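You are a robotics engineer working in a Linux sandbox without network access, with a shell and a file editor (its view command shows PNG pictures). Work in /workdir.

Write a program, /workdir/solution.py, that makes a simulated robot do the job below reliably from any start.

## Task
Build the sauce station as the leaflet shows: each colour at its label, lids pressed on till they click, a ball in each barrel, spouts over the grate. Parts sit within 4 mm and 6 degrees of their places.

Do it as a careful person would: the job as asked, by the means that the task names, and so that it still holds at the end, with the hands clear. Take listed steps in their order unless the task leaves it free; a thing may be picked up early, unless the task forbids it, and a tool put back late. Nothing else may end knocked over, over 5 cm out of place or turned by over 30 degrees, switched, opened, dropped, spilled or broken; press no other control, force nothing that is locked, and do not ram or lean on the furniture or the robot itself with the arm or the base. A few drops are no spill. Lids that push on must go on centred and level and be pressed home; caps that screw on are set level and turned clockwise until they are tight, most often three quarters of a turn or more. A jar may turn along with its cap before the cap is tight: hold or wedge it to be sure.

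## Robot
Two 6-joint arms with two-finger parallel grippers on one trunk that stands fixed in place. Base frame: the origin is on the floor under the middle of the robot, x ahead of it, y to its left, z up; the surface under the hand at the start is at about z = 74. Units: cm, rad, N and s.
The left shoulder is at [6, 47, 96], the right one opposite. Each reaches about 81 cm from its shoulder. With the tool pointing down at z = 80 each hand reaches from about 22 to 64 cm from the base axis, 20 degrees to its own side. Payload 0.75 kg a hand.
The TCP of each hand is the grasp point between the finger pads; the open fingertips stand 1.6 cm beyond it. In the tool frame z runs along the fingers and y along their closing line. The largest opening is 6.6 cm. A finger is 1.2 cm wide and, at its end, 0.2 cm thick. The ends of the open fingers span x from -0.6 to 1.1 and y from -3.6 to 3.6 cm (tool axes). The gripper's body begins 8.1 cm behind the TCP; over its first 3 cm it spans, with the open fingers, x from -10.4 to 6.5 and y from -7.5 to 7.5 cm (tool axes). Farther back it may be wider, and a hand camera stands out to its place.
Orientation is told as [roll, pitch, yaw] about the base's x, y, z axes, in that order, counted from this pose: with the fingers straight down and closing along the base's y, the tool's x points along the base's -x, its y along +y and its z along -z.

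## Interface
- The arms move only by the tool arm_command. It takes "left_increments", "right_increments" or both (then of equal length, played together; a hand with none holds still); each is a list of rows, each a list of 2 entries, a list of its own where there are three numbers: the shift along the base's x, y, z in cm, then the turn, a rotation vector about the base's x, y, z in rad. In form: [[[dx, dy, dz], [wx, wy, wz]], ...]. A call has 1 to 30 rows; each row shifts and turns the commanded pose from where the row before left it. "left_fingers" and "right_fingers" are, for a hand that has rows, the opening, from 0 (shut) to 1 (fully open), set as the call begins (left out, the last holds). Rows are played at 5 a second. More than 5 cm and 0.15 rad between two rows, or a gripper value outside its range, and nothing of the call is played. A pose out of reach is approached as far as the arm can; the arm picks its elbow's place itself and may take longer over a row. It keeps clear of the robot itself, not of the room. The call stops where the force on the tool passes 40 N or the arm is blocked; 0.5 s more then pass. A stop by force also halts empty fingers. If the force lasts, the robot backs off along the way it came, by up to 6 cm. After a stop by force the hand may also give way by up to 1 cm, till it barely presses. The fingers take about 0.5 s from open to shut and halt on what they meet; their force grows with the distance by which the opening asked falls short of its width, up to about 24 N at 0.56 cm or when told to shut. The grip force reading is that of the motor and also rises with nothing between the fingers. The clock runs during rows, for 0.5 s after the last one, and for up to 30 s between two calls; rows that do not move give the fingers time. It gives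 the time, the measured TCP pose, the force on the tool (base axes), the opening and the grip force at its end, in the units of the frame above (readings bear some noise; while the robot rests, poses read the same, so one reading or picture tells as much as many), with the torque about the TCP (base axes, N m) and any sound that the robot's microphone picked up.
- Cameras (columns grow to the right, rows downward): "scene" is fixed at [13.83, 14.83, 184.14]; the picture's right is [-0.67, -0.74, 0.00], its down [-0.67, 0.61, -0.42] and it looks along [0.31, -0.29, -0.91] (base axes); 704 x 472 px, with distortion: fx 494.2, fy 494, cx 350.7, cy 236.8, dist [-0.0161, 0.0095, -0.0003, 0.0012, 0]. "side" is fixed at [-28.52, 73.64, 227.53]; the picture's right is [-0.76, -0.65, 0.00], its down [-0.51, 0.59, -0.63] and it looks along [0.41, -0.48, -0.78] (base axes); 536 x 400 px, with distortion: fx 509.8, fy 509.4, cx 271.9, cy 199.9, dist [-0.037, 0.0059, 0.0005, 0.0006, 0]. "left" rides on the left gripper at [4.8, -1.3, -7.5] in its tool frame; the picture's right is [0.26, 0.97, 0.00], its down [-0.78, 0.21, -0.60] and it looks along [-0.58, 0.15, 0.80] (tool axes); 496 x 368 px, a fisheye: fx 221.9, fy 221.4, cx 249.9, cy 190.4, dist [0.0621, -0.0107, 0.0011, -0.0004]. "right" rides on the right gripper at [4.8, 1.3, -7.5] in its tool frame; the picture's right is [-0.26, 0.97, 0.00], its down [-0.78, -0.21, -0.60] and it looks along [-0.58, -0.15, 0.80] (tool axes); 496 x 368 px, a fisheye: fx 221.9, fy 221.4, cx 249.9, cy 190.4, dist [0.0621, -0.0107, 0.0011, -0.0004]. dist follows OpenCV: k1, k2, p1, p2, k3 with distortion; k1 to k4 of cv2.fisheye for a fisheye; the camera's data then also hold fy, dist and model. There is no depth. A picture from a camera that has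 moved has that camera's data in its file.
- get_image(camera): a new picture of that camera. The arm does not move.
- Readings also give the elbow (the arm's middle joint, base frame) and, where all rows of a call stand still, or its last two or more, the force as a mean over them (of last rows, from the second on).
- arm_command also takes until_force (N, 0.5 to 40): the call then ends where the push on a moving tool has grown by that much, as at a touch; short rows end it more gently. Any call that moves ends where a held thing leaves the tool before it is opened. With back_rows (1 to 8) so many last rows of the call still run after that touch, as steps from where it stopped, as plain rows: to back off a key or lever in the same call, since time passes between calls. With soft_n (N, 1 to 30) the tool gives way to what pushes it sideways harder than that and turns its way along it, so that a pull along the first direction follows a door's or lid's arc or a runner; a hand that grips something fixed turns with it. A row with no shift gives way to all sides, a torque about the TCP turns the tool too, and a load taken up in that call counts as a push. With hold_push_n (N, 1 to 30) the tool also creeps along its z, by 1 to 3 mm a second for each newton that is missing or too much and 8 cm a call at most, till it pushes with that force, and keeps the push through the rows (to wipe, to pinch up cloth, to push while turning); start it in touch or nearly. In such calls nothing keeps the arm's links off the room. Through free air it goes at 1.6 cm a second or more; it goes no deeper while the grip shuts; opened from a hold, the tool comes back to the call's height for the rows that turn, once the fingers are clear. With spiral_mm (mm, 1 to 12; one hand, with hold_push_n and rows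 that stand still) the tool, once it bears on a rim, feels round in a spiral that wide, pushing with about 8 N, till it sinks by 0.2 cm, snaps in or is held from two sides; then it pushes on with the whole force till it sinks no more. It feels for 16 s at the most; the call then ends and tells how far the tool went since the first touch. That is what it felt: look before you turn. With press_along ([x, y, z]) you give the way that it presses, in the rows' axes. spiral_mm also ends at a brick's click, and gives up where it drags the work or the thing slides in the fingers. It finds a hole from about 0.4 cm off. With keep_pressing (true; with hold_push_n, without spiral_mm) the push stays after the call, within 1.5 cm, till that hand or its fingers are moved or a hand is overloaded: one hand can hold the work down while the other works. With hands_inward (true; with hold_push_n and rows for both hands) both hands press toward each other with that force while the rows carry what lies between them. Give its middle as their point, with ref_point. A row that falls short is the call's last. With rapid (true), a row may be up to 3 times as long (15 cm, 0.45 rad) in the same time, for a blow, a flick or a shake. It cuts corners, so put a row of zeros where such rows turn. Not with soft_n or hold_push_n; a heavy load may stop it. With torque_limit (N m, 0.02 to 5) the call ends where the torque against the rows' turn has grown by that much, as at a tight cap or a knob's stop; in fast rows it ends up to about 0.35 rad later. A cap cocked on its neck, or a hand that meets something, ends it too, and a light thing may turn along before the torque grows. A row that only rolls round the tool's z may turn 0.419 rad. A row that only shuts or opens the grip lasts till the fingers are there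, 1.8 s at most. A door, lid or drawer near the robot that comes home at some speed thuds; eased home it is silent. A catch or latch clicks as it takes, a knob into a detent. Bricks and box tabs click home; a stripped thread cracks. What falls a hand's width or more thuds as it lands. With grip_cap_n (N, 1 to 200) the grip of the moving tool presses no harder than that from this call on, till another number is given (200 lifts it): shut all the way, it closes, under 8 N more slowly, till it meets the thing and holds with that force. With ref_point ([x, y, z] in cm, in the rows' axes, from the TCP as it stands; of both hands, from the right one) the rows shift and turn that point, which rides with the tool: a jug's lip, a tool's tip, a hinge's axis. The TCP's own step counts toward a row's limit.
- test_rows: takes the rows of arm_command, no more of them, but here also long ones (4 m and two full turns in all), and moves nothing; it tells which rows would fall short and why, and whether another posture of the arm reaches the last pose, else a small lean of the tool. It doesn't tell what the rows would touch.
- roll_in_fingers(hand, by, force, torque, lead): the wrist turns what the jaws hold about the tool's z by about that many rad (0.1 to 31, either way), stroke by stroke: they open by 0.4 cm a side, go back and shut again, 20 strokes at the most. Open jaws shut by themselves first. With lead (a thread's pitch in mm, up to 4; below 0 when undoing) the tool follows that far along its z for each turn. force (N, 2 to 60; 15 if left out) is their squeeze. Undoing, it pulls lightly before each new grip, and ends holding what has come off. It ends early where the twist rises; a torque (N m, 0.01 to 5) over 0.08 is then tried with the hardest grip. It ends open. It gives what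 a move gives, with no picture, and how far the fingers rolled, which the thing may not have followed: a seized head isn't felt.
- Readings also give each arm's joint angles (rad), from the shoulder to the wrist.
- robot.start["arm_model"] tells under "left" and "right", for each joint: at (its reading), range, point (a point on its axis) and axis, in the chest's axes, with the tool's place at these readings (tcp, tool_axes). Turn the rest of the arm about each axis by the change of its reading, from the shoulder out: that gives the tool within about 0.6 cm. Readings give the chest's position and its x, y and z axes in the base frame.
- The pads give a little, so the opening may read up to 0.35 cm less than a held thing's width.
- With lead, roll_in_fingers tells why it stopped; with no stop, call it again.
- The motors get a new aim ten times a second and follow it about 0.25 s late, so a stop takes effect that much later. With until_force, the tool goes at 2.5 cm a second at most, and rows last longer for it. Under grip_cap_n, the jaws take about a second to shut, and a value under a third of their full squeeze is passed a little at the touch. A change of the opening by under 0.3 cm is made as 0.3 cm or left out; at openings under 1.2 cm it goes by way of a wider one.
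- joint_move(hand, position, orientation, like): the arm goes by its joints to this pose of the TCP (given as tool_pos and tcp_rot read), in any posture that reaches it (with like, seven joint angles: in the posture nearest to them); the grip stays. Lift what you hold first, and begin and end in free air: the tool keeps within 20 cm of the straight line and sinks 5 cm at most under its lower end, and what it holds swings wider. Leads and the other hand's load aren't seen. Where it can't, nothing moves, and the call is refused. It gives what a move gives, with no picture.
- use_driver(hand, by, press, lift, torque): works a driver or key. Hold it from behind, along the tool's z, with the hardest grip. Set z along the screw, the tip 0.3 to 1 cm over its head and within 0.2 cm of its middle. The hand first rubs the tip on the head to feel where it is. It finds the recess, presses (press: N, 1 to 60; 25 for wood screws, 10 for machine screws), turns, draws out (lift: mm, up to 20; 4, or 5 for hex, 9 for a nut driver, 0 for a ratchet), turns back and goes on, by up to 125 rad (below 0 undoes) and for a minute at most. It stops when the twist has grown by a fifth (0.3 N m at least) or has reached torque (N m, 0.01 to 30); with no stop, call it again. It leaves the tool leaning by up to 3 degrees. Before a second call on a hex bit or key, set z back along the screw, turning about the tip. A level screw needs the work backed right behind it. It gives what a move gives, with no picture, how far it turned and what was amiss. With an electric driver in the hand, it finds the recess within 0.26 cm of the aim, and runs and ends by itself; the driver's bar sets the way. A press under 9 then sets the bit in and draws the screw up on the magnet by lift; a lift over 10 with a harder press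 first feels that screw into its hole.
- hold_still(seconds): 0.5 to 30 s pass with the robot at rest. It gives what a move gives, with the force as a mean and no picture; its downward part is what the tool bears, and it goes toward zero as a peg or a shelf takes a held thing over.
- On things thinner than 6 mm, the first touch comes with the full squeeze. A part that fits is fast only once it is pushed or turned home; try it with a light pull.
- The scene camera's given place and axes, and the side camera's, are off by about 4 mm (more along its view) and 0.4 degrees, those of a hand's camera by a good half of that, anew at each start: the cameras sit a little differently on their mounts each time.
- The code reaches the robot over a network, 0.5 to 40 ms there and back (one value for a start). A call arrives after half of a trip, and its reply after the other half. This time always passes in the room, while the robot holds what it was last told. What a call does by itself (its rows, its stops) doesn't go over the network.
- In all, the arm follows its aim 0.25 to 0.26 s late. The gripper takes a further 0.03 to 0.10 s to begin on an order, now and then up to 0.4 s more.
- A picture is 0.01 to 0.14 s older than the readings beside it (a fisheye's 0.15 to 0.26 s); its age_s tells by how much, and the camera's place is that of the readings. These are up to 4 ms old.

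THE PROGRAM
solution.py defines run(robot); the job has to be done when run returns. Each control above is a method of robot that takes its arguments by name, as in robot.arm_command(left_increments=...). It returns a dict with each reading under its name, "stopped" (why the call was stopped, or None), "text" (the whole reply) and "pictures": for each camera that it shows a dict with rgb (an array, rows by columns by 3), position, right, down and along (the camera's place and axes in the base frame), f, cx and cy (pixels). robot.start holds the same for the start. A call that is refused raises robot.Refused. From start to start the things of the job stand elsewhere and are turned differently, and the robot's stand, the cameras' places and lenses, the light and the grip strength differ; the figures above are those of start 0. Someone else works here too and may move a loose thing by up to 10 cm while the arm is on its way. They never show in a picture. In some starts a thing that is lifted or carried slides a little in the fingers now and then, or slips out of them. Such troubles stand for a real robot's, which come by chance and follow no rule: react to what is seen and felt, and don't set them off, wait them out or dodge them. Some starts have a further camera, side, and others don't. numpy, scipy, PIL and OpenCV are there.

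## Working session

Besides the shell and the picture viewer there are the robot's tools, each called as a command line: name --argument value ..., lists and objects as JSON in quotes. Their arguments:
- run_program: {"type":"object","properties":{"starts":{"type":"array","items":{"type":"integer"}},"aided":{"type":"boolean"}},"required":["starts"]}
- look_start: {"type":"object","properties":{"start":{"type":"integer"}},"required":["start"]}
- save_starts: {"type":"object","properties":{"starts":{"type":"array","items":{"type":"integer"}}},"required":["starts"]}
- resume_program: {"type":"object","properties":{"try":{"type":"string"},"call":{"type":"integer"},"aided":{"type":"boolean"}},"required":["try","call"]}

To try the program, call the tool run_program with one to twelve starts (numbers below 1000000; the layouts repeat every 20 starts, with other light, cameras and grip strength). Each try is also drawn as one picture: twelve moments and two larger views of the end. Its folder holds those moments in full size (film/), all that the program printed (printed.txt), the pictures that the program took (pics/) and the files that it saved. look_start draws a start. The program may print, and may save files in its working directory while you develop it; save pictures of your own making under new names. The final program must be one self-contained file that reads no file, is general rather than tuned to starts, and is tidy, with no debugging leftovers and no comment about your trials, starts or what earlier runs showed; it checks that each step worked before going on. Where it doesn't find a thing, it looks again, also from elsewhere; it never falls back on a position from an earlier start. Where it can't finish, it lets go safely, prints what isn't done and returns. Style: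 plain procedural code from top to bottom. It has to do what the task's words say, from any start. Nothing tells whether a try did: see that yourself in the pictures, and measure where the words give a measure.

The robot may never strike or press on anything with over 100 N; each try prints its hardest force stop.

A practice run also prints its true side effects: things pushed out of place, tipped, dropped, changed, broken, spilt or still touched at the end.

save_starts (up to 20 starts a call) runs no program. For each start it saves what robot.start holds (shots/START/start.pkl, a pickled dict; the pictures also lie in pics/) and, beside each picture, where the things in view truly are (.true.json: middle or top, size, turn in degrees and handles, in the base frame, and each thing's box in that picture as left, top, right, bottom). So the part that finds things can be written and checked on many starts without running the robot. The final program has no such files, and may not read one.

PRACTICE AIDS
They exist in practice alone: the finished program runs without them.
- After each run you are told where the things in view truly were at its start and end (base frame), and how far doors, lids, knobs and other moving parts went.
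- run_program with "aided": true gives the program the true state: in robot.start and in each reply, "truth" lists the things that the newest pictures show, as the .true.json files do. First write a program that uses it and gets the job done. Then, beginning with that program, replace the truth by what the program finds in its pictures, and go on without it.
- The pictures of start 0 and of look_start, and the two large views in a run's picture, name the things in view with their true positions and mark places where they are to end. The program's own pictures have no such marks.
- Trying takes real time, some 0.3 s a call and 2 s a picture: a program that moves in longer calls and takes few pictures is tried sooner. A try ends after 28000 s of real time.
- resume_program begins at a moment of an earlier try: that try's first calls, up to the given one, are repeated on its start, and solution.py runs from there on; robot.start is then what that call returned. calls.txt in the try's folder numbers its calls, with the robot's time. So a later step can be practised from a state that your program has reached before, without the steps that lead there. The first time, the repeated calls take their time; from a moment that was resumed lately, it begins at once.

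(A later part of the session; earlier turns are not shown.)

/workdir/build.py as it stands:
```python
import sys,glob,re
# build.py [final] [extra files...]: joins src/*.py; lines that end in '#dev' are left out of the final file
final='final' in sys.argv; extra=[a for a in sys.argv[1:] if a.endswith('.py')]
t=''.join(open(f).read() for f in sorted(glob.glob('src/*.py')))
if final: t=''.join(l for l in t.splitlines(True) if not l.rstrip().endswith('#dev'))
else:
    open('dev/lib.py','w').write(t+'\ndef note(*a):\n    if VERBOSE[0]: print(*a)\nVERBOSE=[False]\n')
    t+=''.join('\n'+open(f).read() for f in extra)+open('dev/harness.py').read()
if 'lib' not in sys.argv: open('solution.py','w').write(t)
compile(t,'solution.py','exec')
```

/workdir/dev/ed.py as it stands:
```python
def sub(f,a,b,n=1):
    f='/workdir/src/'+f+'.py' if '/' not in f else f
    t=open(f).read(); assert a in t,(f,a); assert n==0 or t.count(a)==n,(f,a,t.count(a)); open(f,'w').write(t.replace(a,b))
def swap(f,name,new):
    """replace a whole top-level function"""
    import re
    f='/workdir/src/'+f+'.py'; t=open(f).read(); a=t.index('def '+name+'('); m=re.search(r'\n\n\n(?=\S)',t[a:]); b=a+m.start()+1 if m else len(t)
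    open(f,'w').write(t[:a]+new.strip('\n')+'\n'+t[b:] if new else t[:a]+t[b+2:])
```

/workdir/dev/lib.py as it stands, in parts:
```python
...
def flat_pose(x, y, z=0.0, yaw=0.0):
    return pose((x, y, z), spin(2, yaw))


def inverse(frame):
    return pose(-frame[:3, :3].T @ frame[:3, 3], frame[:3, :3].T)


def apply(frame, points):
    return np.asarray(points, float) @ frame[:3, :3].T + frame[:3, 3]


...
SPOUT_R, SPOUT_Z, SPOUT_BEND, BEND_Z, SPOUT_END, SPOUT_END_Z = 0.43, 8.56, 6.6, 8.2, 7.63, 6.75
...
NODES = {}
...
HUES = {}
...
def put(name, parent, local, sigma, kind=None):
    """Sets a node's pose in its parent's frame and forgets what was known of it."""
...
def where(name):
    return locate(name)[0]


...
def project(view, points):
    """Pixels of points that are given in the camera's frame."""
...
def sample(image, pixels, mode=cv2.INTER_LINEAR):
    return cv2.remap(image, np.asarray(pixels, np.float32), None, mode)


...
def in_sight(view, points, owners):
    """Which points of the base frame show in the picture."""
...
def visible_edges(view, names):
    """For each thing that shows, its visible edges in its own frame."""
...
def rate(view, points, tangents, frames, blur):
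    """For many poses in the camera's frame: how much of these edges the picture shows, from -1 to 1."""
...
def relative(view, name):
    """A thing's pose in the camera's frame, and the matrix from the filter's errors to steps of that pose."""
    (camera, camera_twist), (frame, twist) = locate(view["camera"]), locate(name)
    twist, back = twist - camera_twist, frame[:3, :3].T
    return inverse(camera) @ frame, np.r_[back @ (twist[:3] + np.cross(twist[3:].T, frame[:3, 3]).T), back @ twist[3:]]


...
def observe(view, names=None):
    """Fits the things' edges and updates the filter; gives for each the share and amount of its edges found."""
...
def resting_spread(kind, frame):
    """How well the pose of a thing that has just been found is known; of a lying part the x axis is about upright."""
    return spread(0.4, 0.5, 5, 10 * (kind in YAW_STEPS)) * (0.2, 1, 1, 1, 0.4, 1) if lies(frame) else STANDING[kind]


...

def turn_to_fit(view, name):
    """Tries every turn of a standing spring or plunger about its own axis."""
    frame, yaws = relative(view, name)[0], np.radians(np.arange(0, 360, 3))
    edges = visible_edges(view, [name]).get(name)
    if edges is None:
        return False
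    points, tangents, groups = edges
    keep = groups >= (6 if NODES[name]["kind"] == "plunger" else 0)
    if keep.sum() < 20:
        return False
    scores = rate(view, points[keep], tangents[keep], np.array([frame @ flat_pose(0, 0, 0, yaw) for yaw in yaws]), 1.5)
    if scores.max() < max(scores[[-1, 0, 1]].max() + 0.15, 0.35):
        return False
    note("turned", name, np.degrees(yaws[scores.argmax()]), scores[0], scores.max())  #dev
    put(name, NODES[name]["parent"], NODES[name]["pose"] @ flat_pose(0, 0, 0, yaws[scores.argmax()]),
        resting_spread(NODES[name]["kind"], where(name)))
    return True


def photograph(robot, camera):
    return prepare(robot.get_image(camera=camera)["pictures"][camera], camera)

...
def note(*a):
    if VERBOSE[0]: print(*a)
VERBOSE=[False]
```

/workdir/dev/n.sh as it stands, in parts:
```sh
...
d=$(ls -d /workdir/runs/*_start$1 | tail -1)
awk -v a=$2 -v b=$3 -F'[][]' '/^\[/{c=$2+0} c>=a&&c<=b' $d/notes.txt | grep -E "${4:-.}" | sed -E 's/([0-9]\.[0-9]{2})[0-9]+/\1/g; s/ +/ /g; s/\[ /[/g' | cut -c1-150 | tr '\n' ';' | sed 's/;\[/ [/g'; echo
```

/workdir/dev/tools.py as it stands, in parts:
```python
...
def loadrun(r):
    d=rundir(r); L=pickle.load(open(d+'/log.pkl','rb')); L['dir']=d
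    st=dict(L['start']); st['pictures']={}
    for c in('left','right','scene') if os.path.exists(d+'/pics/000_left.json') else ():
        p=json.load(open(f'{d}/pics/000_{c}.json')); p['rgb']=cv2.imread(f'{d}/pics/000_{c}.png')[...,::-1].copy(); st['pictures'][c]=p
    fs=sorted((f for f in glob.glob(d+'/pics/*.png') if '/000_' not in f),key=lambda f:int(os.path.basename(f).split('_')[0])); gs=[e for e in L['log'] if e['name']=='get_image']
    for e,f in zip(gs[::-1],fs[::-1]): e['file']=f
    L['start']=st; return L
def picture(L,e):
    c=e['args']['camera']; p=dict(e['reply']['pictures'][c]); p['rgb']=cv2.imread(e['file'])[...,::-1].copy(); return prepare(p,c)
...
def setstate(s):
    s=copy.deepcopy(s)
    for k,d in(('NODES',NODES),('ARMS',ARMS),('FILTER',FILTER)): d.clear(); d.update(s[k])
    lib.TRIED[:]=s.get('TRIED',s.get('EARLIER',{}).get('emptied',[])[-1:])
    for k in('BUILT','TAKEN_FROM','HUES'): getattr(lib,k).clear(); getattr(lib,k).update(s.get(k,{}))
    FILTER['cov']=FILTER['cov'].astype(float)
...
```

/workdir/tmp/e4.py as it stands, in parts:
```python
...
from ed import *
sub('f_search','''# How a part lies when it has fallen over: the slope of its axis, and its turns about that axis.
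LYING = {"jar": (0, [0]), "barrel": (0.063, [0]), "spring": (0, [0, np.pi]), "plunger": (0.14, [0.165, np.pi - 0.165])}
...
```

```bash
cd /workdir && cat src/g_plan.py src/h_slide.py
```

```text
# ---------------------------------------------------------------- planning

# Where a part is held: the height on the part, the depth along the fingers, and the part's width there.
GRIPS = {"grate": (1.3, 1.05, 2 * GRATE_Y), "jar": (8.4, 0.3, 2 * JAR_R), "lid": (1.2, 0.9, 2 * LID_R),
         "barrel": (11.4, 0.9, 2 * NECK_R), "ball": (BALL_R, 1.3, 2 * BALL_R),
         "spring": (3.6, 0.6, 2 * (COIL_R + WIRE_R)), "plunger": (8.5, 0.7, 2 * HEAD_R)}
ROD_GRIP, FINGER_MIDDLE = (5.8, 0.9, 2 * ROD_R), 0.3
TILTS, AROUND = np.radians(np.arange(0, 56, 5)), np.radians(np.arange(0, 360, 10))
SIDE_TILTS = np.radians(np.r_[-110:-39:10, 40:111:10])
# The leaflet behind the pump tray and the wall beside it, in that tray's frame.
SHAPES["surroundings"] = shape([line((0, 0, 0), (0, 0, 1), 1)], [((-20, 24, 0), (25, 55, 12)), ((-20, 28, 0), (25, 55, 32)),
                                                                ((29, -15, 0), (60, 55, 99))])


def true_pose(hand, joints):
    return forward(hand, joints + NODES[hand + " joints"]["pose"])[0] @ NODES[hand]["pose"]


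def loaded_balls(hand, postures, width=None):
    """For each posture the arm, the gripper and what it carries, as balls."""
    balls = np.array([robot_balls(hand, joints, width) for joints in postures])
    for name in carried(hand):
        edges = SHAPES[NODES[name]["kind"]]["edges"][::4]
        load = [np.c_[apply(true_pose(hand, joints) @ NODES[name]["pose"], edges[:, :3]), edges[:, 6]] for joints in postures]
        balls = np.concatenate([balls, load], 1)
    return balls


def clearances(hand, postures, width=None, partner=None, loaded=True):
    """For each obstacle, how near each posture comes to it; partner holds the other arm's postures."""
    balls = loaded_balls(hand, postures, width) if loaded else np.array([robot_balls(hand, joints, width) for joints in postures])
    middles, sizes = balls[..., :3], balls[..., 3]
    gaps = {"table": (middles[..., 2] - sizes).min(1) - where("table")[2, 3] - TRAY_FLOOR}
    solids = [(name, NODES[name]["kind"], name) for name in things() if not rides_on(name, hand) and not rides_on(name, OTHER[hand])]
    for name, kind, frame in solids + [("surroundings", "surroundings", "pump tray")]:
        gaps[name] = (distance_to(kind, apply(inverse(where(frame)), middles)) - sizes).min(1)
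    others = loaded_balls(OTHER[hand], partner or [ARMS[OTHER[hand]]["joints"]]).reshape(-1, 4)
    gaps[OTHER[hand]] = np.array([(cdist(row[:, :3], others[:, :3]) - row[:, 3:] - others[:, 3]).min() for row in balls]) - 2
    return gaps


def least(gaps):
    return np.min(list(gaps.values()), 0)


def strain(joints):
    """A cost that grows as the arm nears the ends of its range."""
    room = np.minimum(joints - JOINT_LOW, JOINT_HIGH - joints)
    return 2 * (np.maximum(1 - room / (0.3, 0.2, 0.35, 0.5, 0.35, 0.5), 0) ** 2).sum() + 0.25 * joints[3] ** 2


def raised(hand, joints, height):
    """The posture with the tool higher, and drawn in where the arm would not reach."""
    tool = true_pose(hand, joints)
    inward = unit((SHOULDER[hand] - tool[:3, 3]) * (1, 1, 0))
    for back in np.linspace(0, 5, 26) ** 2:
        higher = joints_for(hand, shifted(tool, back * inward + (0, 0, height)))
        if higher is not None:
            return higher
    return joints


def rise(robot, hand, height, width=None):
    follow(robot, hand, [raised(hand, ARMS[hand]["joints"], part) for part in np.linspace(0, height, int(height) + 2)[1:]], width, False)


def route(hand, goal, width):
    """A path of the joints to a posture: up, across and down, as low as leaves room all the way."""
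    start, best = ARMS[hand]["joints"], (-np.inf, None)
    ends = least(clearances(hand, [start, goal], width))
    for up, down in sorted(product((0, 4, 8, 13, 20), repeat=2), key=sum):
        first, last = raised(hand, start, up) if up else start, raised(hand, goal, down) if down else goal
        legs = [swing_path(start, first, 2.2) if up else [], swing_path(first, last), swing_path(last, goal, 2.2) if down else []]
        path = sum(legs, [])
        places = np.array([forward(hand, joints)[0][:3, 3] for joints in path])
        aside = [np.linalg.norm((places - forward(hand, end)[0][:3, 3])[:, :2], axis=1) for end in (start, goal)]
        wanted = np.minimum(np.minimum(ends[0] + 0.3 * aside[0], ends[1] + 0.3 * aside[1]), 3) - 0.25
        spare = (least(clearances(hand, path, width)) - wanted).min()
        if spare > best[0]:
            best = (spare, path)
        if spare > 0:
            break
    if best[0] < 0: note("tight route", hand, best[0], ends, {k: round(float(v.min()), 1) for k, v in clearances(hand, best[1], width).items() if v.min() < 1})  #dev
    return best[1]


def travel(robot, hand, goal, width=None):
    widest = None if width is None else max(width, ARMS[hand]["width"])
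    follow(robot, hand, route(hand, goal, widest), width)


def home(hand):
    return joints_for(hand, pose(SHOULDER[hand] + (24, 3 * np.sign(SHOULDER[hand][1]), 10), tool_turn(0, 0.1)))


def has_fallen(name):
    """Whether a part lies on its side, or did so when it was taken."""
    return lies(TAKEN_FROM[name] if NODES[name]["parent"] in HANDS else where(name))


def by_rod(name):
    """Whether this is a plunger that has to be held by its rod: when it lies, the spout bars the way to its head."""
    return NODES[name]["kind"] == "plunger" and has_fallen(name)


def grip_of(name):
    return ROD_GRIP if by_rod(name) else GRIPS[NODES[name]["kind"]]


def grip_on(name, tilt, azimuth, along=0.0):
    """The tool's pose in a part's frame."""
    height, depth, _ = grip_of(name)
    turn = tool_turn(azimuth, tilt)
    return pose((along, 0, height) - turn @ (FINGER_MIDDLE, 0, depth), turn)


def opening(name, room):
    return min(grip_of(name)[2] + 2 * room, FULL_WIDTH)


def posture_costs(hand, tools, width, lifts, any_way_round=False):
    """How awkward each tool pose is, with the way up from it; infinite where it cannot be had."""
    costs, postures, owners = np.full(len(tools), np.inf), [], []
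    for index, tool in enumerate(tools):
        aside = wrap(np.arctan2(-tool[0, 1], tool[1, 1]) - bearing(hand, tool[:3, 3]))
        column = [joints_for(hand, shifted(tool, (0, 0, lift))) for lift in lifts] if abs(aside) < 1.9 or any_way_round else [None]
        if all(joints is not None for joints in column):
            costs[index] = max(map(strain, column)) + 0.6 * min(abs(aside), 1.9) ** 2
            postures, owners = postures + column[:2], owners + [index] * 2
    if postures:
        gaps = clearances(hand, postures, width, [home(OTHER[hand])], loaded=False)
        crowding = sum(3 * np.maximum(1.4 - gap, 0) ** 2 * (0.3 if name == "table" else 1) for name, gap in gaps.items())
        np.add.at(costs, owners, np.where(least(gaps) < 0.02, np.inf, crowding) * np.tile((1, 0.3), len(owners) // 2))
    return costs


def plan_grip(hand, name, goal, rise):
    """The grip, in the part's frame, that suits both the part's place and its goal; with its cost."""
    kind, here, fallen = NODES[name]["kind"], where(name), has_fallen(name)
    tilts = SIDE_TILTS[abs(SIDE_TILTS) > 1.1 * by_rod(name)] if fallen else TILTS
    if kind == "grate":
        ways, around = np.array(list(product(TILTS - 0.35, (-2.5, -1.2, 0, 1.2, 2.5)))), (0, np.pi)
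    else:
        ways, around = np.c_[tilts, 0 * tilts], AROUND
    grips = [grip_on(name, tilt, azimuth, along * np.cos(azimuth)) for tilt, along in ways for azimuth in around]
    picks = posture_costs(hand, [here @ grip for grip in grips], opening(name, 0.8), (0, 2.5, 5), fallen).reshape(len(ways), -1)
    places = posture_costs(hand, [goal @ grip for grip in grips], opening(name, 0.4), (0, 2.5, rise), fallen).reshape(len(ways), -1)
    if kind == "plunger" and not fallen:
        costs = picks + places + np.where(abs(np.sin(AROUND)) < 0.6, np.inf, 2 * np.cos(AROUND) ** 2)
    else:
        costs = picks + (places.min() if kind == "ball" else places.min(1, keepdims=True))
    costs += ((abs(ways) - (0.4 * (kind not in ("grate", "ball")), 0)) ** 2 @ (12 if kind == "ball" else 2, 0.15))[:, None]
    return grips[costs.argmin()], costs.min()


def eye_pose(hand, target, azimuth, down, distance):
    """The tool pose from which the hand's camera looks at a point from below the fingertips."""
    turn, ray = tool_turn(azimuth, 1.08 - down), spin(2, azimuth) @ (np.cos(down), 0, -np.sin(down))
    return pose(target - distance * ray - turn @ NODES[hand + " camera"]["pose"][:3, 3], turn)


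def viewpoint(hand, points, down, distance, azimuth=None, partner=None):
    """The posture that best shows these points, from about so steeply, so far and in this direction."""
    target, options = points.mean(0), []
    azimuth = bearing(hand, target) if azimuth is None else azimuth
    for aside, steeper, farther in product(np.radians(np.arange(-60, 61, 15)), (-0.17, 0, 0.17, 0.35), (0, 4, 8, 14, 22)):
        way = bearing(hand, target) + aside
        tool = eye_pose(hand, target, way, down + steeper, distance + farther)
        joints = joints_for(hand, tool)
        if joints is not None:
            options.append((strain(joints) + 1.5 * wrap(way - azimuth) ** 2 + 8 * steeper ** 2 + 0.15 * farther, joints, tool))
    if not options:
        return None
    options.sort(key=lambda option: option[0])
    gaps = least(clearances(hand, [joints for _, joints, _ in options], FULL_WIDTH, (partner or []) + [ARMS[OTHER[hand]]["joints"]]))
    screen, best = robot_balls(OTHER[hand], partner[0] if partner else None), (np.inf, None)
    for (cost, joints, tool), gap in zip(options, gaps):
        cost += 0.5 * max(3 - gap, 0) ** 2
        if gap > 1.2 and cost < best[0]:
            cost += 6 * (~unblocked(apply(tool, NODES[hand + " camera"]["pose"][:3, 3]), points, np.full(len(points), ""), screen)).mean()
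            best = min(best, (cost, joints), key=lambda pair: pair[0])
    return best[1]


def show(robot, hand, points, down, distance, azimuth=None, partner=None):
    """Takes a picture of these points from a good place; None if there is none."""
    joints = viewpoint(hand, points, down, distance, azimuth, partner)
    if joints is None:
        note("no viewpoint", hand)  #dev
        return None
    travel(robot, hand, joints, FULL_WIDTH)
    return look(robot, hand)


def overhead(hand, point):
    """The posture that has the hand's camera straight over a point and a free sight of it; None if there is none."""
    mount, options = NODES[hand + " camera"]["pose"], []
    balls = hand_balls(hand, FULL_WIDTH)
    ahead = balls[balls[:, 2] > mount[2, 3] + 1]
    for tilt, roll, height in product(1.2 * TILTS, np.radians(np.arange(-150, 151, 15)), (11, 14)):
        turn = tool_turn(bearing(hand, point), tilt) @ spin(2, roll)
        joints, askew = joints_for(hand, pose(point + (0, 0, height) - turn @ mount[:3, 3], turn)), np.pi - lean_of(turn @ mount[:3, :3])
        if joints is not None and askew < 0.68 and (np.hypot(*turn[:2] @ (ahead[:, :3] - mount[:3, 3]).T) > ahead[:, 3] + 0.7).all():
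            options.append((strain(joints) + 3 * askew ** 2 + 0.2 * roll ** 2 + 0.2 * height, joints))
    gaps = least(clearances(hand, [joints for _, joints in options], FULL_WIDTH)) if options else []
    return min((option for option, gap in zip(options, gaps) if gap > 1.2), key=lambda option: option[0], default=(0, None))[1]


def overview(robot):
    """A picture of the scene camera with both hands out of the way."""
    for hand in HANDS:
        travel(robot, hand, home(hand))
    return photograph(robot, "scene")


# ---------------------------------------------------------------- sliding the station within reach of both arms

# Places on the table are complex numbers here, and the station's turn is a unit complex number.
HOLES = np.array([(hole - 1) * HOLE_PITCH + 1j * HOLE_Y for hole in range(3)])
OUTLINE = np.array([x + 1j * y for x in np.linspace(-BLOCK_X, BLOCK_X, 5) for y in (APRON_FRONT, BLOCK_BACK)])
BALANCE, FRICTION_RADIUS = 2j, 11.0
PEG, PEG_DEPTH, PEG_PLAY, EASY_REACH, PEG_REACH = np.array([0.3, 0, 0.3]), 1.2, 1.7, 64.0, 69.0
# The shut fingers catch in one of the three holes or, to draw the station forwards only, behind the front lip of its recess.
CATCHES = np.r_[HOLES, HOLES.real + 1j * (RECESS_FRONT + PEG_PLAY + 0.5)]


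def flat(name):
    frame = where(name)
    return complex(*frame[:2, 3]), np.exp(1j * yaw_of(frame))


def reach_of(hand, places):
    return abs(places - complex(*SHOULDER[hand][:2]))


def dragged(place, turn, peg, shift):
    """Where the station gets to when a point of it is drawn a short way."""
    lever = turn * (peg - BALANCE)
    after = turn * np.exp(1j * (lever.conj() * shift).imag / (FRICTION_RADIUS ** 2 + abs(lever) ** 2))
    return place + (turn - after) * peg + shift, after


def room_round(place, turn):
    """How far the station is from the trays, and from the table's near edge, which runs just before them."""
    points, room, edge = place[:, None] + turn[:, None] * OUTLINE, 99.0, 99.0
    for tray, left, right, near, far in (("jar tray", -JAR_TRAY_X, JAR_TRAY_X, JAR_TRAY_NEAR, JAR_TRAY_FAR),
                                         ("pump tray", PUMP_TRAY_LEFT, PUMP_TRAY_RIGHT, PUMP_TRAY_NEAR, PUMP_TRAY_FAR)):
        origin, axis = flat(tray)
        local = (points - origin) / axis
        room = np.minimum(room, np.max([left - local.real, local.real - right, near - local.imag, local.imag - far], 0).min(1))
        edge = min(edge, (origin + axis * ((left + right) / 2 + 1j * near)).real - 1.5)
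    return room, points.real.min(1) - edge


def awkwardness(place, turn):
    """How badly a place of the station suits the work of both arms."""
    holes = place[:, None] + turn[:, None] * HOLES
    room, edge = room_round(place, turn)
    excess = [reach_of("left", holes).max(1) - 68.5, reach_of("right", holes).max(1) - 65.5,
              0.25 * (abs(np.angle(turn * np.exp(0.75j), deg=True)) - 40), 1.5 * (0.5 - room), -1.5 * edge]
    return sum(np.hypot(np.maximum(part, 0), 1.5) - 1.5 for part in excess)


def plan_strokes(failed):
    """The first of the strokes that best bring the station into reach, as (catch, shift); None if none pays."""
    place, turn = (np.array([part]) for part in flat("station"))
    spent, first, best = np.zeros(1), None, (awkwardness(place, turn)[0], None)
    least_room = min(0.6, room_round(place, turn)[0][0] - 0.2)
    ways = np.exp(2j * np.pi * np.arange(20) / 20)
    for _ in range(6):
        source, catch, way = (part.ravel() for part in np.meshgrid(range(len(place)), range(len(CATCHES)), ways))
        source, catch, way = (part[(catch < 3) | ((way / turn[source]).imag < -0.85)] for part in (source, catch, way))
        place, turn, spent, ends = place[source], turn[source], spent[source] + np.where(catch < 3, 0.7, 1.2), []
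        needed, usable = {hand: reach_of(hand, place + turn * CATCHES[catch]) for hand in HANDS}, True
        for length in range(1, 15):
            for spot, direction in failed:
                spent = spent + 0.5 * (abs(place + turn * CATCHES[catch] - spot) < 5) * ((way / direction).real > 0.85)
            place, turn = dragged(place, turn, CATCHES[catch], way)
            room, edge = room_round(place, turn)
            needed = {hand: np.maximum(needed[hand], reach_of(hand, place + turn * CATCHES[catch])) for hand in HANDS}
            reach, usable = np.minimum(*needed.values()), usable & (room > least_room) & (edge > -3.5)
            keep, effort = usable & (reach < PEG_REACH), 0.03 * length + 0.3 * np.maximum(reach - EASY_REACH, 0)
            if length in (2, 3, 5, 7, 10, 14):
                stroke = np.c_[catch, length * way] if first is None else first[source]
                ends.append((place[keep], turn[keep], (spent + effort)[keep], stroke[keep]))
        place, turn, spent, first = (np.concatenate(part) for part in zip(*ends))
        if not len(place):
            break
        cost = spent + awkwardness(place, turn)
        order = np.argsort(cost)
        cells = np.c_[np.round(place[order] / 2), np.round(np.angle(turn[order]) / 0.12)]
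        order = order[np.sort(np.unique(np.c_[cells.real, cells.imag], axis=0, return_index=True)[1])[:70]]
        if cost[order[0]] < best[0]:
            best = (cost[order[0]], (int(first[order[0], 0].real), first[order[0], 1]))
        place, turn, spent, first = place[order], turn[order], spent[order], first[order]
    return best[1]


def peg_posture(hand, point, way, lean):
    """The posture with the shut fingers at a point; as far as the arm's reach allows, their tips lean ahead along the way."""
    azimuth = bearing(hand, point)
    outward, aside, _ = np.clip(2 * spin(2, -azimuth) @ way, -1, 1)
    for tilt in np.arange(lean * (0.75 if outward > 0 else 0.45) * outward, 0.9, 0.02):
        turn = tool_turn(azimuth, tilt, lean * aside)
        joints = joints_for(hand, pose(point - turn @ PEG, turn))
        if joints is not None and joints[2] > JOINT_LOW[2] + 0.15:
            return joints
    raise Mishap("the station is out of reach")


def pull(robot, hand, start, way, lengths, lean, press):
    """Leads the fingers along a line; the soft joints' aims lead by a level pull that grows with what they fall short."""
    arm, force = ARMS[hand], 6 * way - (0, 0, press)
    for length in [*lengths[1:], lengths[-1], lengths[-1], lengths[-1]]:
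        wanted = peg_posture(hand, start + length * way, way, lean)
        aim = wanted + joint_torques(hand, wanted, start + length * way, force) / STIFFNESS
        play(robot, hand, np.linspace(arm["aim"], aim - expected_lag(hand, wanted, np.sign(wanted - arm["joints"])), 7)[1:], rest=1)
        short = start + length * way - apply(where(hand), PEG)
        force = force + 3.5 * short * (1, 1, 0) * (length > PEG_PLAY)
        note("drag", length, short, force, arm["force"])  #dev
        if np.hypot(*force[:2]) > 28 or not -1.5 < short[2] < 1.1 or length == lengths[-1] and short @ way < 0.5:
            break
    play(robot, hand, np.linspace(arm["aim"], arm["joints"] - expected_lag(hand, arm["joints"], np.zeros(6)), 5)[1:])


def drag(robot, hand, catch, shift):
    """Puts the shut fingers into a catch of the station and draws it along."""
    inside = np.array([CATCHES[catch].real, CATCHES[catch].imag, BLOCK_TOP - PEG_DEPTH if catch < 3 else RECESS_FLOOR + FINGERTIP - PEG[2]])
    start, way = apply(where("station"), inside), np.array([shift.real, shift.imag, 0]) / abs(shift)
    lengths = np.linspace(0, abs(shift) + PEG_PLAY, 3 + int(abs(shift) / 2))
    travel(robot, OTHER[hand], home(OTHER[hand]), FULL_WIDTH)
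    for lean in (0.48, 0.3, 0) if catch < 3 else (0.3, 0):
        gaps = clearances(hand, [peg_posture(hand, start + length * way, way, lean) for length in lengths], 0)
        room = min(gap.min() for name, gap in gaps.items() if name != "station")
        if room > 0.8:
            break
    expect(room > 0.2, "there is no room to slide the station")
    travel(robot, hand, peg_posture(hand, start + (0, 0, 9), way, lean), FULL_WIDTH)
    expect(shows(look(robot, hand), "station"), "the station is not where it was")
    start = apply(where("station"), inside)
    for lifts, width in (((8, 7, 6, 5.5, 5), 0), ((4, 3, 2, 1.2, 0.5, 0), None)):
        follow(robot, hand, [peg_posture(hand, start + (0, 0, lift), way, lean) for lift in lifts], width)
    with suppress(Mishap):
        pull(robot, hand, start, way, lengths, lean, 0 if catch < 3 else 8)
    end = apply(where(hand), PEG)
    place, turn = flat("station")
    for _ in range(10):
        place, turn = dragged(place, turn, CATCHES[catch], complex(*(end - start - PEG_PLAY * way)[:2]) / 10)
    put("station", "table", flat_pose(place.real, place.imag, 0, np.angle(turn)), spread(1.0, 0, 0, 5))
    note("dragged", hand, catch, np.round(shift, 1), lean, end - start - PEG_PLAY * way, np.round(place, 1), np.angle(turn, deg=True))  #dev
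    follow(robot, hand, [peg_posture(hand, end - back * way + (0, 0, lift), way, lean)
                         for back, lift in ((0.4, 0), (0.8, 0.3), (1.1, 1), (1.2, 2), (1.2, 3.5), (1.2, 5), (1.2, 6.5), (1.2, 8))], free=False)


def find_station(robot, hand):
    """Looks at the station from a hand and, where that does not show it, from the scene camera."""
    for eye in (hand, OTHER[hand], hand):
        view = show(robot, eye, apply(where("station"), [(0, 0, BLOCK_TOP)]), 0.9, 24)
        if view and not shows(view, "station") and search(view, "station", where("station")[:3, 3], 12, 0.42):
            observe(view)
        if view and shows(view, "station"):
            note("station", match(view, "station"), np.round(flat("station")[0], 1), np.angle(flat("station")[1], deg=True))  #dev
            return
        search(overview(robot), "station", where("station")[:3, 3], 20, 0.3)
    raise Mishap("the station cannot be found")


def bring_station_near(robot):
    """Slides the station stroke by stroke, and shuns the strokes that got it nowhere."""
    failed = []
    find_station(robot, "right")
    for _ in range(30):
        stroke = plan_strokes(failed)
        if stroke is None:
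            break
        (place, turn), (catch, shift) = flat("station"), stroke
        spot = place + turn * CATCHES[catch]
        hand = min(HANDS, key=lambda hand: reach_of(hand, spot + np.array([0, shift])).max())
        try:
            drag(robot, hand, catch, shift)
        except Mishap as mishap:
            note("MISHAP", mishap)  #dev
            rise(robot, hand, 6)
            unsettle("station")
        find_station(robot, hand)
        place, turn = flat("station")
        if abs(place + turn * CATCHES[catch] - spot) < min(0.5 * abs(shift), 2.5):
            note("failed stroke")  #dev
            failed.append((place + turn * CATCHES[catch], shift / abs(shift)))
    note("slid", awkwardness(*(np.array([part]) for part in flat("station")))[0])  #dev
```

```bash
cd /workdir && grep "turned plunger" runs/02[0-2]*/notes.txt runs/019*/notes.txt runs/018*/notes.txt | sed 's#runs/##; s#/notes.txt##' ; cat dev/see.py; cat dev/harness.py; cat dev/n.sh
```

```text
020_start166:[453] turned plunger 1 180. 0.44 0.76
020_start166:[671] turned plunger 0 225. 0.3 0.46
020_start166:[691] turned plunger 0 132. -0.04 0.64
020_start166:[691] turned plunger 1 177. 0.02 0.5
021_start172:[525] turned plunger 2 300. 0.02 0.59
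021_start174:[375] turned plunger 1 351. 0.28 0.56
021_start174:[756] turned plunger 0 141. 0.36 0.69
021_start174:[759] turned plunger 0 231. 0.28 0.53
021_start174:[759] turned plunger 2 123. 0.36 0.54
021_start174:[761] turned plunger 2 228. -0.07 0.52
021_start174:[792] turned plunger 2 105. 0.37 0.77
021_start182:[527] turned plunger 2 354. 0.22 0.58
021_start182:[564] turned plunger 2 354. 0.25 0.55
021_start184:[378] turned plunger 0 348. 0.21 0.55
021_start184:[658] turned plunger 0 189. 0.26 0.55
022_start167:[763] turned plunger 1 231. 0.29 0.62
022_start167:[775] turned plunger 1 120. -0.01 0.75
022_start169:[494] turned plunger 1 174. 0.55 0.7
022_start169:[559] turned plunger 1 189. -0.15 0.64
022_start169:[730] turned plunger 1 351. 0.53 0.69
022_start169:[770] turned plunger 1 6. 0.12 0.44
019_start141:[331] turned plunger 0 354. 0.32 0.75
019_start143:[794] turned plunger 0 90. 0.41 0.68
019_start143:[808] turned plunger 0 285. 0.22 0.48
019_start143:[818] turned plunger 0 93. 0.41 0.8
019_start143:[820] turned plunger 0 312. 0.16 0.47
019_start151:[334] turned plunger 2 351. 0.34 0.56
019_start156:[395] turned plunger 0 348. 0.31 0.75
019_start156:[797] turned plunger 1 9. 0.13 0.68
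019_start156:[797] turned plunger 2 12. 0.19 0.66
019_start156:[816] turned plunger 0 96. -0.04 0.49
019_start156:[816] turned plunger 1 216. 0.19 0.51
019_start156:[878] turned plunger 0 198. 0.06 0.49
019_start156:[885] turned plunger 1 246. 0.25 0.82
018_start170:[717] turned plunger 2 90. 0.04 0.4
from tools import *
# see.py RUN cols size item...   item = call[:thing[:half cm[:z]]][+]   (+ draws the fitted edges)
def atcall(L,c):
    return [e for e in L['log'] if e['name']=='get_image' and e['call']>=c][0]
def tile(L,item,size):
    over=item.endswith('+'); p=item.rstrip('+').split(':'); e=atcall(L,int(p[0])); setstate(e['state']); v=picture(L,e)
    if over: v['report']=observe(v)
    own=NODES[v['camera']]['parent']; c=np.array([v['cx'],v['cy']]); h=184
    if len(p)>1:
        n=p[1].replace('_',' '); pt=apply(where(n),(0,0,float(p[3])) if len(p)>3 else middle_of(NODES[n]['kind'])); loc=apply(inverse(where(v['camera'])),pt)
        c=project(v,loc); h=v['f']*(float(p[2]) if len(p)>2 else 6)/np.linalg.norm(loc)
    s=size/2/h; M=np.array([[s,0,size/2-s*c[0]],[0,s,size/2-s*c[1]]])
    im=cv2.warpAffine((255*(v['rgb'][...,::-1]/255.)**.75).astype(np.uint8),M,(size,size),flags=cv2.INTER_CUBIC)
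    if over:
        for n,ed in visible_edges(v,things()).items():
            px,nr,w,_=edge_rows(v,relative(v,n)[0],*ed[:2]); off,wo=edge_offsets(v,px,nr,.7)
            for u,o,k in zip(px@M[:,:2].T+M[:,2],off,wo): cv2.circle(im,tuple(np.round(u*16).astype(int).tolist()),16,(0,255,0) if k>.1 and abs(o)<1.1 else (255,0,255),-1,cv2.LINE_AA,4)
    im=(im[::-1,::-1] if own else im).copy(); cv2.putText(im,f"{e['call']} {v['camera'][:1]}",(4,16),0,.55,(0,255,255),1); return im
if __name__=='__main__':
    Ls={}; run_=sys.argv[1]; ims=[]
    for it in sys.argv[4:]:
        if it[0]=='@': run_=it[1:]; continue
        if run_ not in Ls: Ls[run_]=loadrun(run_)
        ims.append(tile(Ls[run_],it,int(sys.argv[3])))
    sheet(ims,int(sys.argv[2]))


# ================================================================ development only
import pickle as _pickle, time as _time, traceback as _tb, copy as _copy
LOG = []
_T0 = _time.time()
_main = run
_out = []
def _state():
    return _copy.deepcopy(dict(NODES=NODES, ARMS=ARMS, FILTER={"cov": FILTER["cov"].astype(np.float32)}, BUILT=BUILT, TAKEN_FROM=TAKEN_FROM, TRIED=TRIED, HUES={k: [np.median(v, 0)] for k, v in HUES.items()}))
def _resume(robot, folder, call):
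    """State as it was before the picture `call`; resume with that call's number."""
    st = [e for e in _pickle.load(open(f"/workdir/runs/{folder}/log.pkl", "rb"))["log"] if e["call"] == call][0]["state"]
    for k, v in st.items(): globals()[k].clear(); (globals()[k].extend if k == "TRIED" else globals()[k].update)(v)
    FILTER["cov"] = FILTER["cov"].astype(float); _Proxy.calls = call
def note(*a):
    s = " ".join(np.array2string(np.asarray(x), precision=2, suppress_small=True, max_line_width=200) if isinstance(x, (np.ndarray, np.floating, float)) else str([None if y is None else round(float(y), 2) for y in x]) if isinstance(x, list) else str(x) for x in a)
    _out.append(f"[{_Proxy.calls}] {s}")
class _Proxy:
    calls = 0
    def __init__(self, robot): self._r = robot; self.start = robot.start; self.Refused = robot.Refused
    def __getattr__(self, name):
        f = getattr(self._r, name)
        def g(**kw):
            st = _state() if name == "get_image" else {h: _copy.deepcopy(ARMS[h]) for h in ARMS}
            r = f(**kw); _Proxy.calls += 1
            keep = {k: v for k, v in r.items() if k != "pictures"}
            if name == "get_image": keep["pictures"] = {c: {k: v for k, v in p.items() if k != "rgb"} for c, p in r["pictures"].items()}
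            LOG.append(dict(call=_Proxy.calls, name=name, args=kw, reply=keep, state=st))
            if r.get("stopped"): note("STOPPED", r["stopped"])
            return r
        return g
def run(robot):
    np.set_printoptions(precision=2, suppress=True, linewidth=200)
    try:
        _main(_Proxy(robot))
    except Exception:
        _out.append(_tb.format_exc()); print(_tb.format_exc()[-600:])
    _pickle.dump(dict(log=LOG, start={k: v for k, v in robot.start.items() if k != "pictures"}, end=_state()), open("log.pkl", "wb"))
    open("notes.txt", "w").write("\n".join(_out) + "\n")
    print("calls", _Proxy.calls, "real", round(_time.time() - _T0), "cpu", round(_time.process_time()))
#!/bin/bash
# n.sh START from to [regex]: notes between two calls
d=$(ls -d /workdir/runs/*_start$1 | tail -1)
awk -v a=$2 -v b=$3 -F'[][]' '/^\[/{c=$2+0} c>=a&&c<=b' $d/notes.txt | grep -E "${4:-.}" | sed -E 's/([0-9]\.[0-9]{2})[0-9]+/\1/g; s/ +/ /g; s/\[ /[/g' | cut -c1-150 | tr '\n' ';' | sed 's/;\[/ [/g'; echo
```

```bash
cd /workdir && cat dev/tools.py | head -60; ./py dev/see.py 167 4 300 763:plunger_1:10 775:plunger_1:10 @169 494:plunger_1:10 559:plunger_1:10 @174 756:plunger_0:10 759:plunger_0:10 792:plunger_2:10 @143 794:plunger_0:10 808:plunger_0:10 818:plunger_0:10 @156 816:plunger_0:10 885:plunger_1:10
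```

```text
import sys,pickle,json,glob,copy,time,os
sys.path.insert(0,'/workdir/dev')
import numpy as np, cv2
import lib
from lib import *
np.set_printoptions(precision=2,suppress=True,linewidth=220)
def rundir(r):
    return r if os.path.isdir(str(r)) else sorted(glob.glob(f'/workdir/runs/*_start{r}'))[-1]
def loadrun(r):
    d=rundir(r); L=pickle.load(open(d+'/log.pkl','rb')); L['dir']=d
    st=dict(L['start']); st['pictures']={}
    for c in('left','right','scene') if os.path.exists(d+'/pics/000_left.json') else ():
        p=json.load(open(f'{d}/pics/000_{c}.json')); p['rgb']=cv2.imread(f'{d}/pics/000_{c}.png')[...,::-1].copy(); st['pictures'][c]=p
    fs=sorted((f for f in glob.glob(d+'/pics/*.png') if '/000_' not in f),key=lambda f:int(os.path.basename(f).split('_')[0])); gs=[e for e in L['log'] if e['name']=='get_image']
    for e,f in zip(gs[::-1],fs[::-1]): e['file']=f
    L['start']=st; return L
def picture(L,e):
    c=e['args']['camera']; p=dict(e['reply']['pictures'][c]); p['rgb']=cv2.imread(e['file'])[...,::-1].copy(); return prepare(p,c)
def getstate(): return copy.deepcopy(dict(NODES=NODES,ARMS=ARMS,FILTER=FILTER))
def setstate(s):
    s=copy.deepcopy(s)
    for k,d in(('NODES',NODES),('ARMS',ARMS),('FILTER',FILTER)): d.clear(); d.update(s[k])
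    lib.TRIED[:]=s.get('TRIED',s.get('EARLIER',{}).get('emptied',[])[-1:])
    for k in('BUILT','TAKEN_FROM','HUES'): getattr(lib,k).clear(); getattr(lib,k).update(s.get(k,{}))
    FILTER['cov']=FILTER['cov'].astype(float)
def draw(view,names=None,s=2,crop=None,text=''):
    im=cv2.resize((255*(view['rgb'][...,::-1]/255.)**.7).astype(np.uint8),None,fx=s,fy=s,interpolation=cv2.INTER_CUBIC)
    own=NODES[view['camera']]['parent']; names=list(names or things())+([own] if own and ARMS[own]['width']>6.54 and not carried(own) else [])
    for n,e in visible_edges(view,names).items():
        px,nr,w,_=edge_rows(view,relative(view,n)[0],*e[:2]); off,wo=edge_offsets(view,px,nr,.7)
        for u,o,k in zip(px,off,wo): cv2.circle(im,tuple(np.round(((u+.5)*s-.5)*16).astype(int)),13,(0,255,0) if k>.1 and abs(o)<1.1 else (255,0,255),-1,cv2.LINE_AA,4)
    if crop is not None:
        c=(project(view,apply(inverse(where(view['camera'])),crop[0]))*s).astype(int); h=crop[1]; im=cv2.copyMakeBorder(im,2000,2000,2000,2000,0)[2000+c[1]-h:2000+c[1]+h,2000+c[0]-h:2000+c[0]+h]
    im=(im[::-1,::-1] if own else im).copy(); cv2.putText(im,text,(4,16),0,.55,(0,255,255),1); return im
def sheet(ims,cols,out='/workdir/tmp/a.png'):
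    ims=[cv2.resize(i,ims[0].shape[1::-1]) for i in ims]
    while len(ims)%cols: ims.append(ims[0]*0)
    cv2.imwrite(out,np.vstack([np.hstack(ims[i:i+cols]) for i in range(0,len(ims),cols)]))
def from_truth(T,sg=0.03):
    g=lambda n:sorted([t for t in T if n in t['name']],key=lambda t:-t['centre'][1])
    t=g('station')[0]; put('station','table',flat_pose(*t['centre'][:2],0,np.radians(t['yaw'])),spread(sg,0,0,.3),'station')
    for kind,n in(('jar tray','ball'),('pump tray','barrel')):
        b=np.array([t['centre'] for t in g(n)]); v=b[2]-b[0]
        if n=='barrel' and np.linalg.norm(b[0]+b[2]-2*b[1])>.5: b[2]=2*b[1]-b[0]; v=b[2]-b[0]
        put(kind,'table',flat_pose(*b.mean(0)[:2],0,np.arctan2(v[1],v[0])),spread(sg,0,0,.3),kind)
    def add(name,kind,tray,c,z,yaw,s): put(name,tray,inverse(where(tray))@flat_pose(c[0],c[1],z,np.radians(yaw)),s,kind)
    for i in range(3):
        add(f'jar {i}','jar','jar tray',g('jar')[i]['centre'],74.4,0,spread(.05,0,0,0))
        add(f'ball {i}','ball','jar tray',g('ball')[i]['centre'],75.22-lib.BALL_R,0,spread(.05,.05,0,0))
        put(f'lid {i}','jar tray',flat_pose((i-1)*8.4,9.5,.4),spread(1,0,0,0),'lid')
        add(f'barrel {i}','barrel','pump tray',g('barrel')[i]['centre'],74.4,0,spread(.08,0,1,0))
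        add(f'spring {i}','spring','pump tray',g('spring')[i]['centre'],74.4,g('spring')[i]['yaw'],spread(.05,0,0,1))
        t=g('plunger')[i]; put(f'plunger {i}','pump tray',flat_pose((i-1)*6.6,13.7,.4),spread(.15,.05,2,3),'plunger')
    put('grate','pump tray',flat_pose(13.9,3,.4,np.pi/2),spread(.6,0,0,2),'grate')
def replay(L,each=None,truth=True):
    begin(L['start']); first=True
    for e in L['log']:
        if e['name']!='get_image':
            old={h:ARMS[h]['joints'] for h in HANDS}; take_readings(e['reply'])
            for h in HANDS:
```

View /workdir/tmp/a.png

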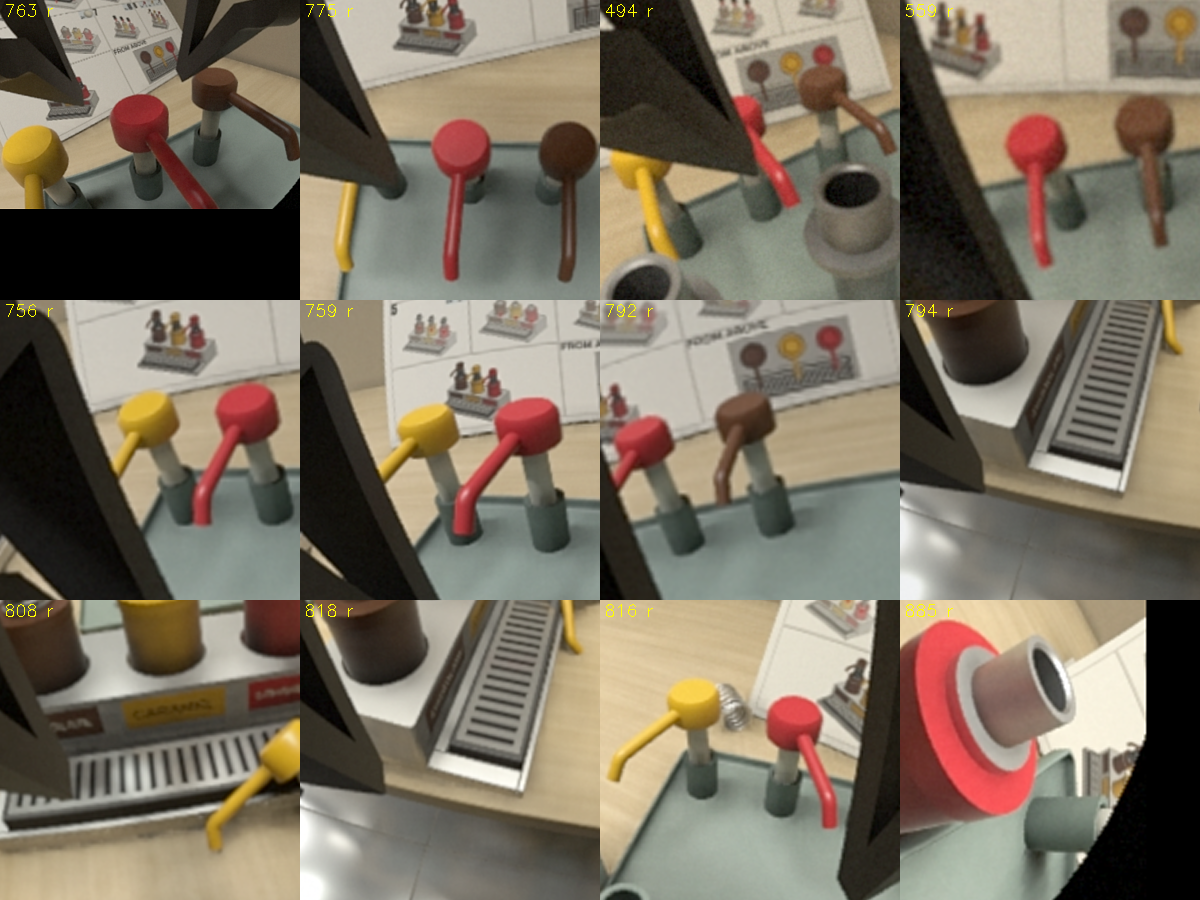

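```bash
cd /workdir && cat > tmp/e60.py <<'EOF'
import sys; sys.path.insert(0,'dev')
from ed import *
swap('f_search','turn_to_fit','''def turn_to_fit(view, name):
    """Tries every turn of a standing spring or plunger about its own axis; a spout has to be of its head's colour."""
    kind, edges = NODES[name]["kind"], visible_edges(view, [name]).get(name)
    keep = edges and edges[2] >= (6 if kind == "plunger" else 0)
    if edges is None or keep.sum() < 20:
        return False
    turns = np.array([flat_pose(0, 0, 0, yaw) for yaw in np.radians(np.arange(0, 360, 3))])
    frames = relative(view, name)[0] @ turns
    scores = rate(view, edges[0][keep], edges[1][keep], frames, 1.5)
    needed = max(scores[[-1, 0, 1]].max() + 0.15, 0.35)
    if kind == "plunger" and name in HUES:
        spouts = np.array([apply(frame, np.linspace((0, -2.5, SPOUT_Z), (0, -SPOUT_BEND, BEND_Z), 9)) for frame in frames])
        off = np.median(np.linalg.norm(chroma(sample(view["rgb"], project(view, spouts))) - np.median(HUES[name], 0), axis=2), axis=1)
        if scores.max() > needed: note("spout hue", name, scores.argmax() * 3, scores.max(), off[scores.argmax()], off[0], off.min(), off.argmin() * 3)  #dev
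        scores *= off < 0.1
    if scores.max() < needed:
        return False
    note("turned", name, scores.argmax() * 3, needed, scores.max())  #dev
    put(name, NODES[name]["parent"], NODES[name]["pose"] @ turns[scores.argmax()], resting_spread(kind, where(name)))
    return True
''')
swap('f_search','hue','''def chroma(rgb):
    """Redness and yellowness."""
    return -np.diff(rgb.astype(float)) / (rgb.sum(-1, keepdims=True) + 15)


def hue(view, name, points):
    """The chroma of those points of a thing that show; None if too few do."""
    points = apply(where(name), points)
    points = points[in_sight(view, points, np.full(len(points), name))]
    if len(points) < 5:
        return None
    return chroma(np.median(sample(view["rgb"], project(view, apply(inverse(where(view["camera"])), points))[None])[0], 0))
''')
EOF
python tmp/e60.py && python build.py lib && cat > tmp/t60.py <<'EOF'
import sys; sys.path.insert(0,'dev')
from tools import *
import re
lib.VERBOSE[0]=True
for f in sorted(glob.glob('runs/02[0-2]*/notes.txt')+glob.glob('runs/01[89]*/notes.txt')):
    hits=[(int(m[1]),m[2],m[3]) for m in re.finditer(r'\[(\d+)\] turned (plunger \d) (.*)',open(f).read())]
    if not hits: continue
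    L=loadrun(os.path.dirname(f))
    for c,n,rest in hits:
        e=[e for e in L['log'] if e['name']=='get_image' and e['call']==c][0]
        setstate(e['state']); v=picture(L,e); 
        lib.VERBOSE[0]=False; v['report']=observe(v); lib.VERBOSE[0]=True
        print('---',f[5:17],c,n,rest, n in HUES and HUES[n][0])
        turn_to_fit(v,n)
EOF
./py tmp/t60.py 2>&1 | sed -E 's/([0-9]\.[0-9]{2})[0-9]+/\1/g' | tr '\n' ' ' | sed 's/---/\n/g'
```

```text
 018_start170 717 plunger 2 90. 0.04 0.4 [0.15 0.1 ] spout hue plunger 2 90 0.40 0.08 0.16 0.05 180 turned plunger 2 90 0.35 0.40 
 019_start141 331 plunger 0 354. 0.32 0.75 [0.11 0.3 ] spout hue plunger 0 354 0.74 0.02 0.08 0.02 357 turned plunger 0 354 0.63 0.74 
 019_start143 794 plunger 0 90. 0.41 0.68 False turned plunger 0 90 0.56 0.67 
 019_start143 808 plunger 0 285. 0.22 0.48 False turned plunger 0 285 0.44 0.47 
 019_start143 818 plunger 0 93. 0.41 0.8 False turned plunger 0 93 0.56 0.79 
 019_start143 820 plunger 0 312. 0.16 0.47 [0.05 0.09] spout hue plunger 0 309 0.46 0.02 0.02 0.00 9 turned plunger 0 309 0.42 0.46 
 019_start151 334 plunger 2 351. 0.34 0.56 [0.15 0.1 ] spout hue plunger 2 351 0.55 0.03 0.16 0.02 348 turned plunger 2 351 0.49 0.55 
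 019_start156 395 plunger 0 348. 0.31 0.75 [0.11 0.28] spout hue plunger 0 348 0.74 0.00 0.19 0.00 348 turned plunger 0 348 0.51 0.74 
 019_start156 797 plunger 1 9. 0.13 0.68 [0.45 0.  ] spout hue plunger 1 42 0.36 0.39 0.47 0.03 294 
 019_start156 797 plunger 2 12. 0.19 0.66 [0.16 0.09] 
 019_start156 816 plunger 0 96. -0.04 0.49 [0.11 0.28] spout hue plunger 0 96 0.48 0.24 0.26 0.01 270 
 019_start156 816 plunger 1 216. 0.19 0.51 [0.45 0.  ] spout hue plunger 1 216 0.49 0.43 0.48 0.02 273 
 019_start156 878 plunger 0 198. 0.06 0.49 [ 0.48 -0.01] spout hue plunger 0 198 0.48 0.47 0.44 0.44 51 
 019_start156 885 plunger 1 246. 0.25 0.82 [0.1  0.28] spout hue plunger 1 246 0.81 0.28 0.25 0.22 126 
 020_start166 453 plunger 1 180. 0.44 0.76 [0.41 0.  ] spout hue plunger 1 180 0.75 0.06 0.17 0.02 6 turned plunger 1 180 0.59 0.75 
 020_start166 671 plunger 0 225. 0.3 0.46 [0.1  0.27] spout hue plunger 0 225 0.45 0.02 0.02 0.01 222 turned plunger 0 225 0.45 0.45 
 020_start166 691 plunger 0 132. -0.04 0.64 [0.1  0.27] spout hue plunger 0 132 0.64 0.01 0.26 0.01 129 turned plunger 0 132 0.35 0.64 
 020_start166 691 plunger 1 177. 0.02 0.5 [0.39 0.  ] spout hue plunger 1 180 0.49 0.05 0.33 0.05 180 turned plunger 1 180 0.35 0.49 
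 021_start172 525 plunger 2 300. 0.02 0.59 [0.19 0.11] spout hue plunger 2 300 0.58 0.06 0.22 0.02 303 turned plunger 2 300 0.35 0.58 
 021_start174 375 plunger 1 351. 0.28 0.56 [ 0.41 -0.01] spout hue plunger 1 354 0.56 0.05 0.25 0.02 351 turned plunger 1 354 0.44 0.56 
 021_start174 756 plunger 0 141. 0.36 0.69 [0.1  0.28] spout hue plunger 0 141 0.68 0.22 0.03 0.03 0 
 021_start174 759 plunger 0 231. 0.28 0.53 [0.1  0.28] spout hue plunger 0 231 0.53 0.09 0.27 0.00 84 turned plunger 0 231 0.46 0.53 
 021_start174 759 plunger 2 123. 0.36 0.54 [0.13 0.08] spout hue plunger 2 123 0.53 0.09 0.04 0.02 354 turned plunger 2 123 0.53 0.53 
 021_start174 761 plunger 2 228. -0.07 0.52 [0.14 0.08] spout hue plunger 2 228 0.51 0.01 0.13 0.01 63 turned plunger 2 228 0.35 0.51 
 021_start174 792 plunger 2 105. 0.37 0.77 [0.14 0.08] spout hue plunger 2 105 0.76 0.10 0.05 0.01 354 
 021_start182 527 plunger 2 354. 0.22 0.58 [0.18 0.09] spout hue plunger 2 354 0.57 0.04 0.02 0.01 348 turned plunger 2 354 0.37 0.57 
 021_start182 564 plunger 2 354. 0.25 0.55 [0.18 0.09] spout hue plunger 2 354 0.55 0.03 0.04 0.01 342 turned plunger 2 354 0.40 0.55 
 021_start184 378 plunger 0 348. 0.21 0.55 [0.13 0.29] spout hue plunger 0 348 0.54 0.00 0.24 0.00 348 turned plunger 0 348 0.41 0.54 
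 021_start184 658 plunger 0 189. 0.26 0.55 [0.13 0.29] spout hue plunger 0 189 0.54 0.28 0.22 0.21 42 
 022_start167 763 plunger 1 231. 0.29 0.62 [0.46 0.  ] spout hue plunger 1 231 0.61 0.44 0.07 0.03 357 
 022_start167 775 plunger 1 120. -0.01 0.75 [0.46 0.  ] spout hue plunger 1 120 0.75 0.15 0.42 0.03 123 turned plunger 1 123 0.35 0.51 
 022_start169 494 plunger 1 174. 0.55 0.7 [0.44 0.01] spout hue plunger 1 174 0.70 0.38 0.05 0.03 3 
 022_start169 559 plunger 1 189. -0.15 0.64 [0.43 0.01] spout hue plunger 1 189 0.64 0.03 0.38 0.02 186 turned plunger 1 189 0.35 0.64 
 022_start169 730 plunger 1 351. 0.53 0.69 [0.43 0.01] spout hue plunger 1 351 0.68 0.37 0.03 0.01 3 
 022_start169 770 plunger 1 6. 0.12 0.44 [0.42 0.02] spout hue plunger 1 6 0.44 0.07 0.29 0.01 207 turned plunger 1 6 0.35 0.44 
```

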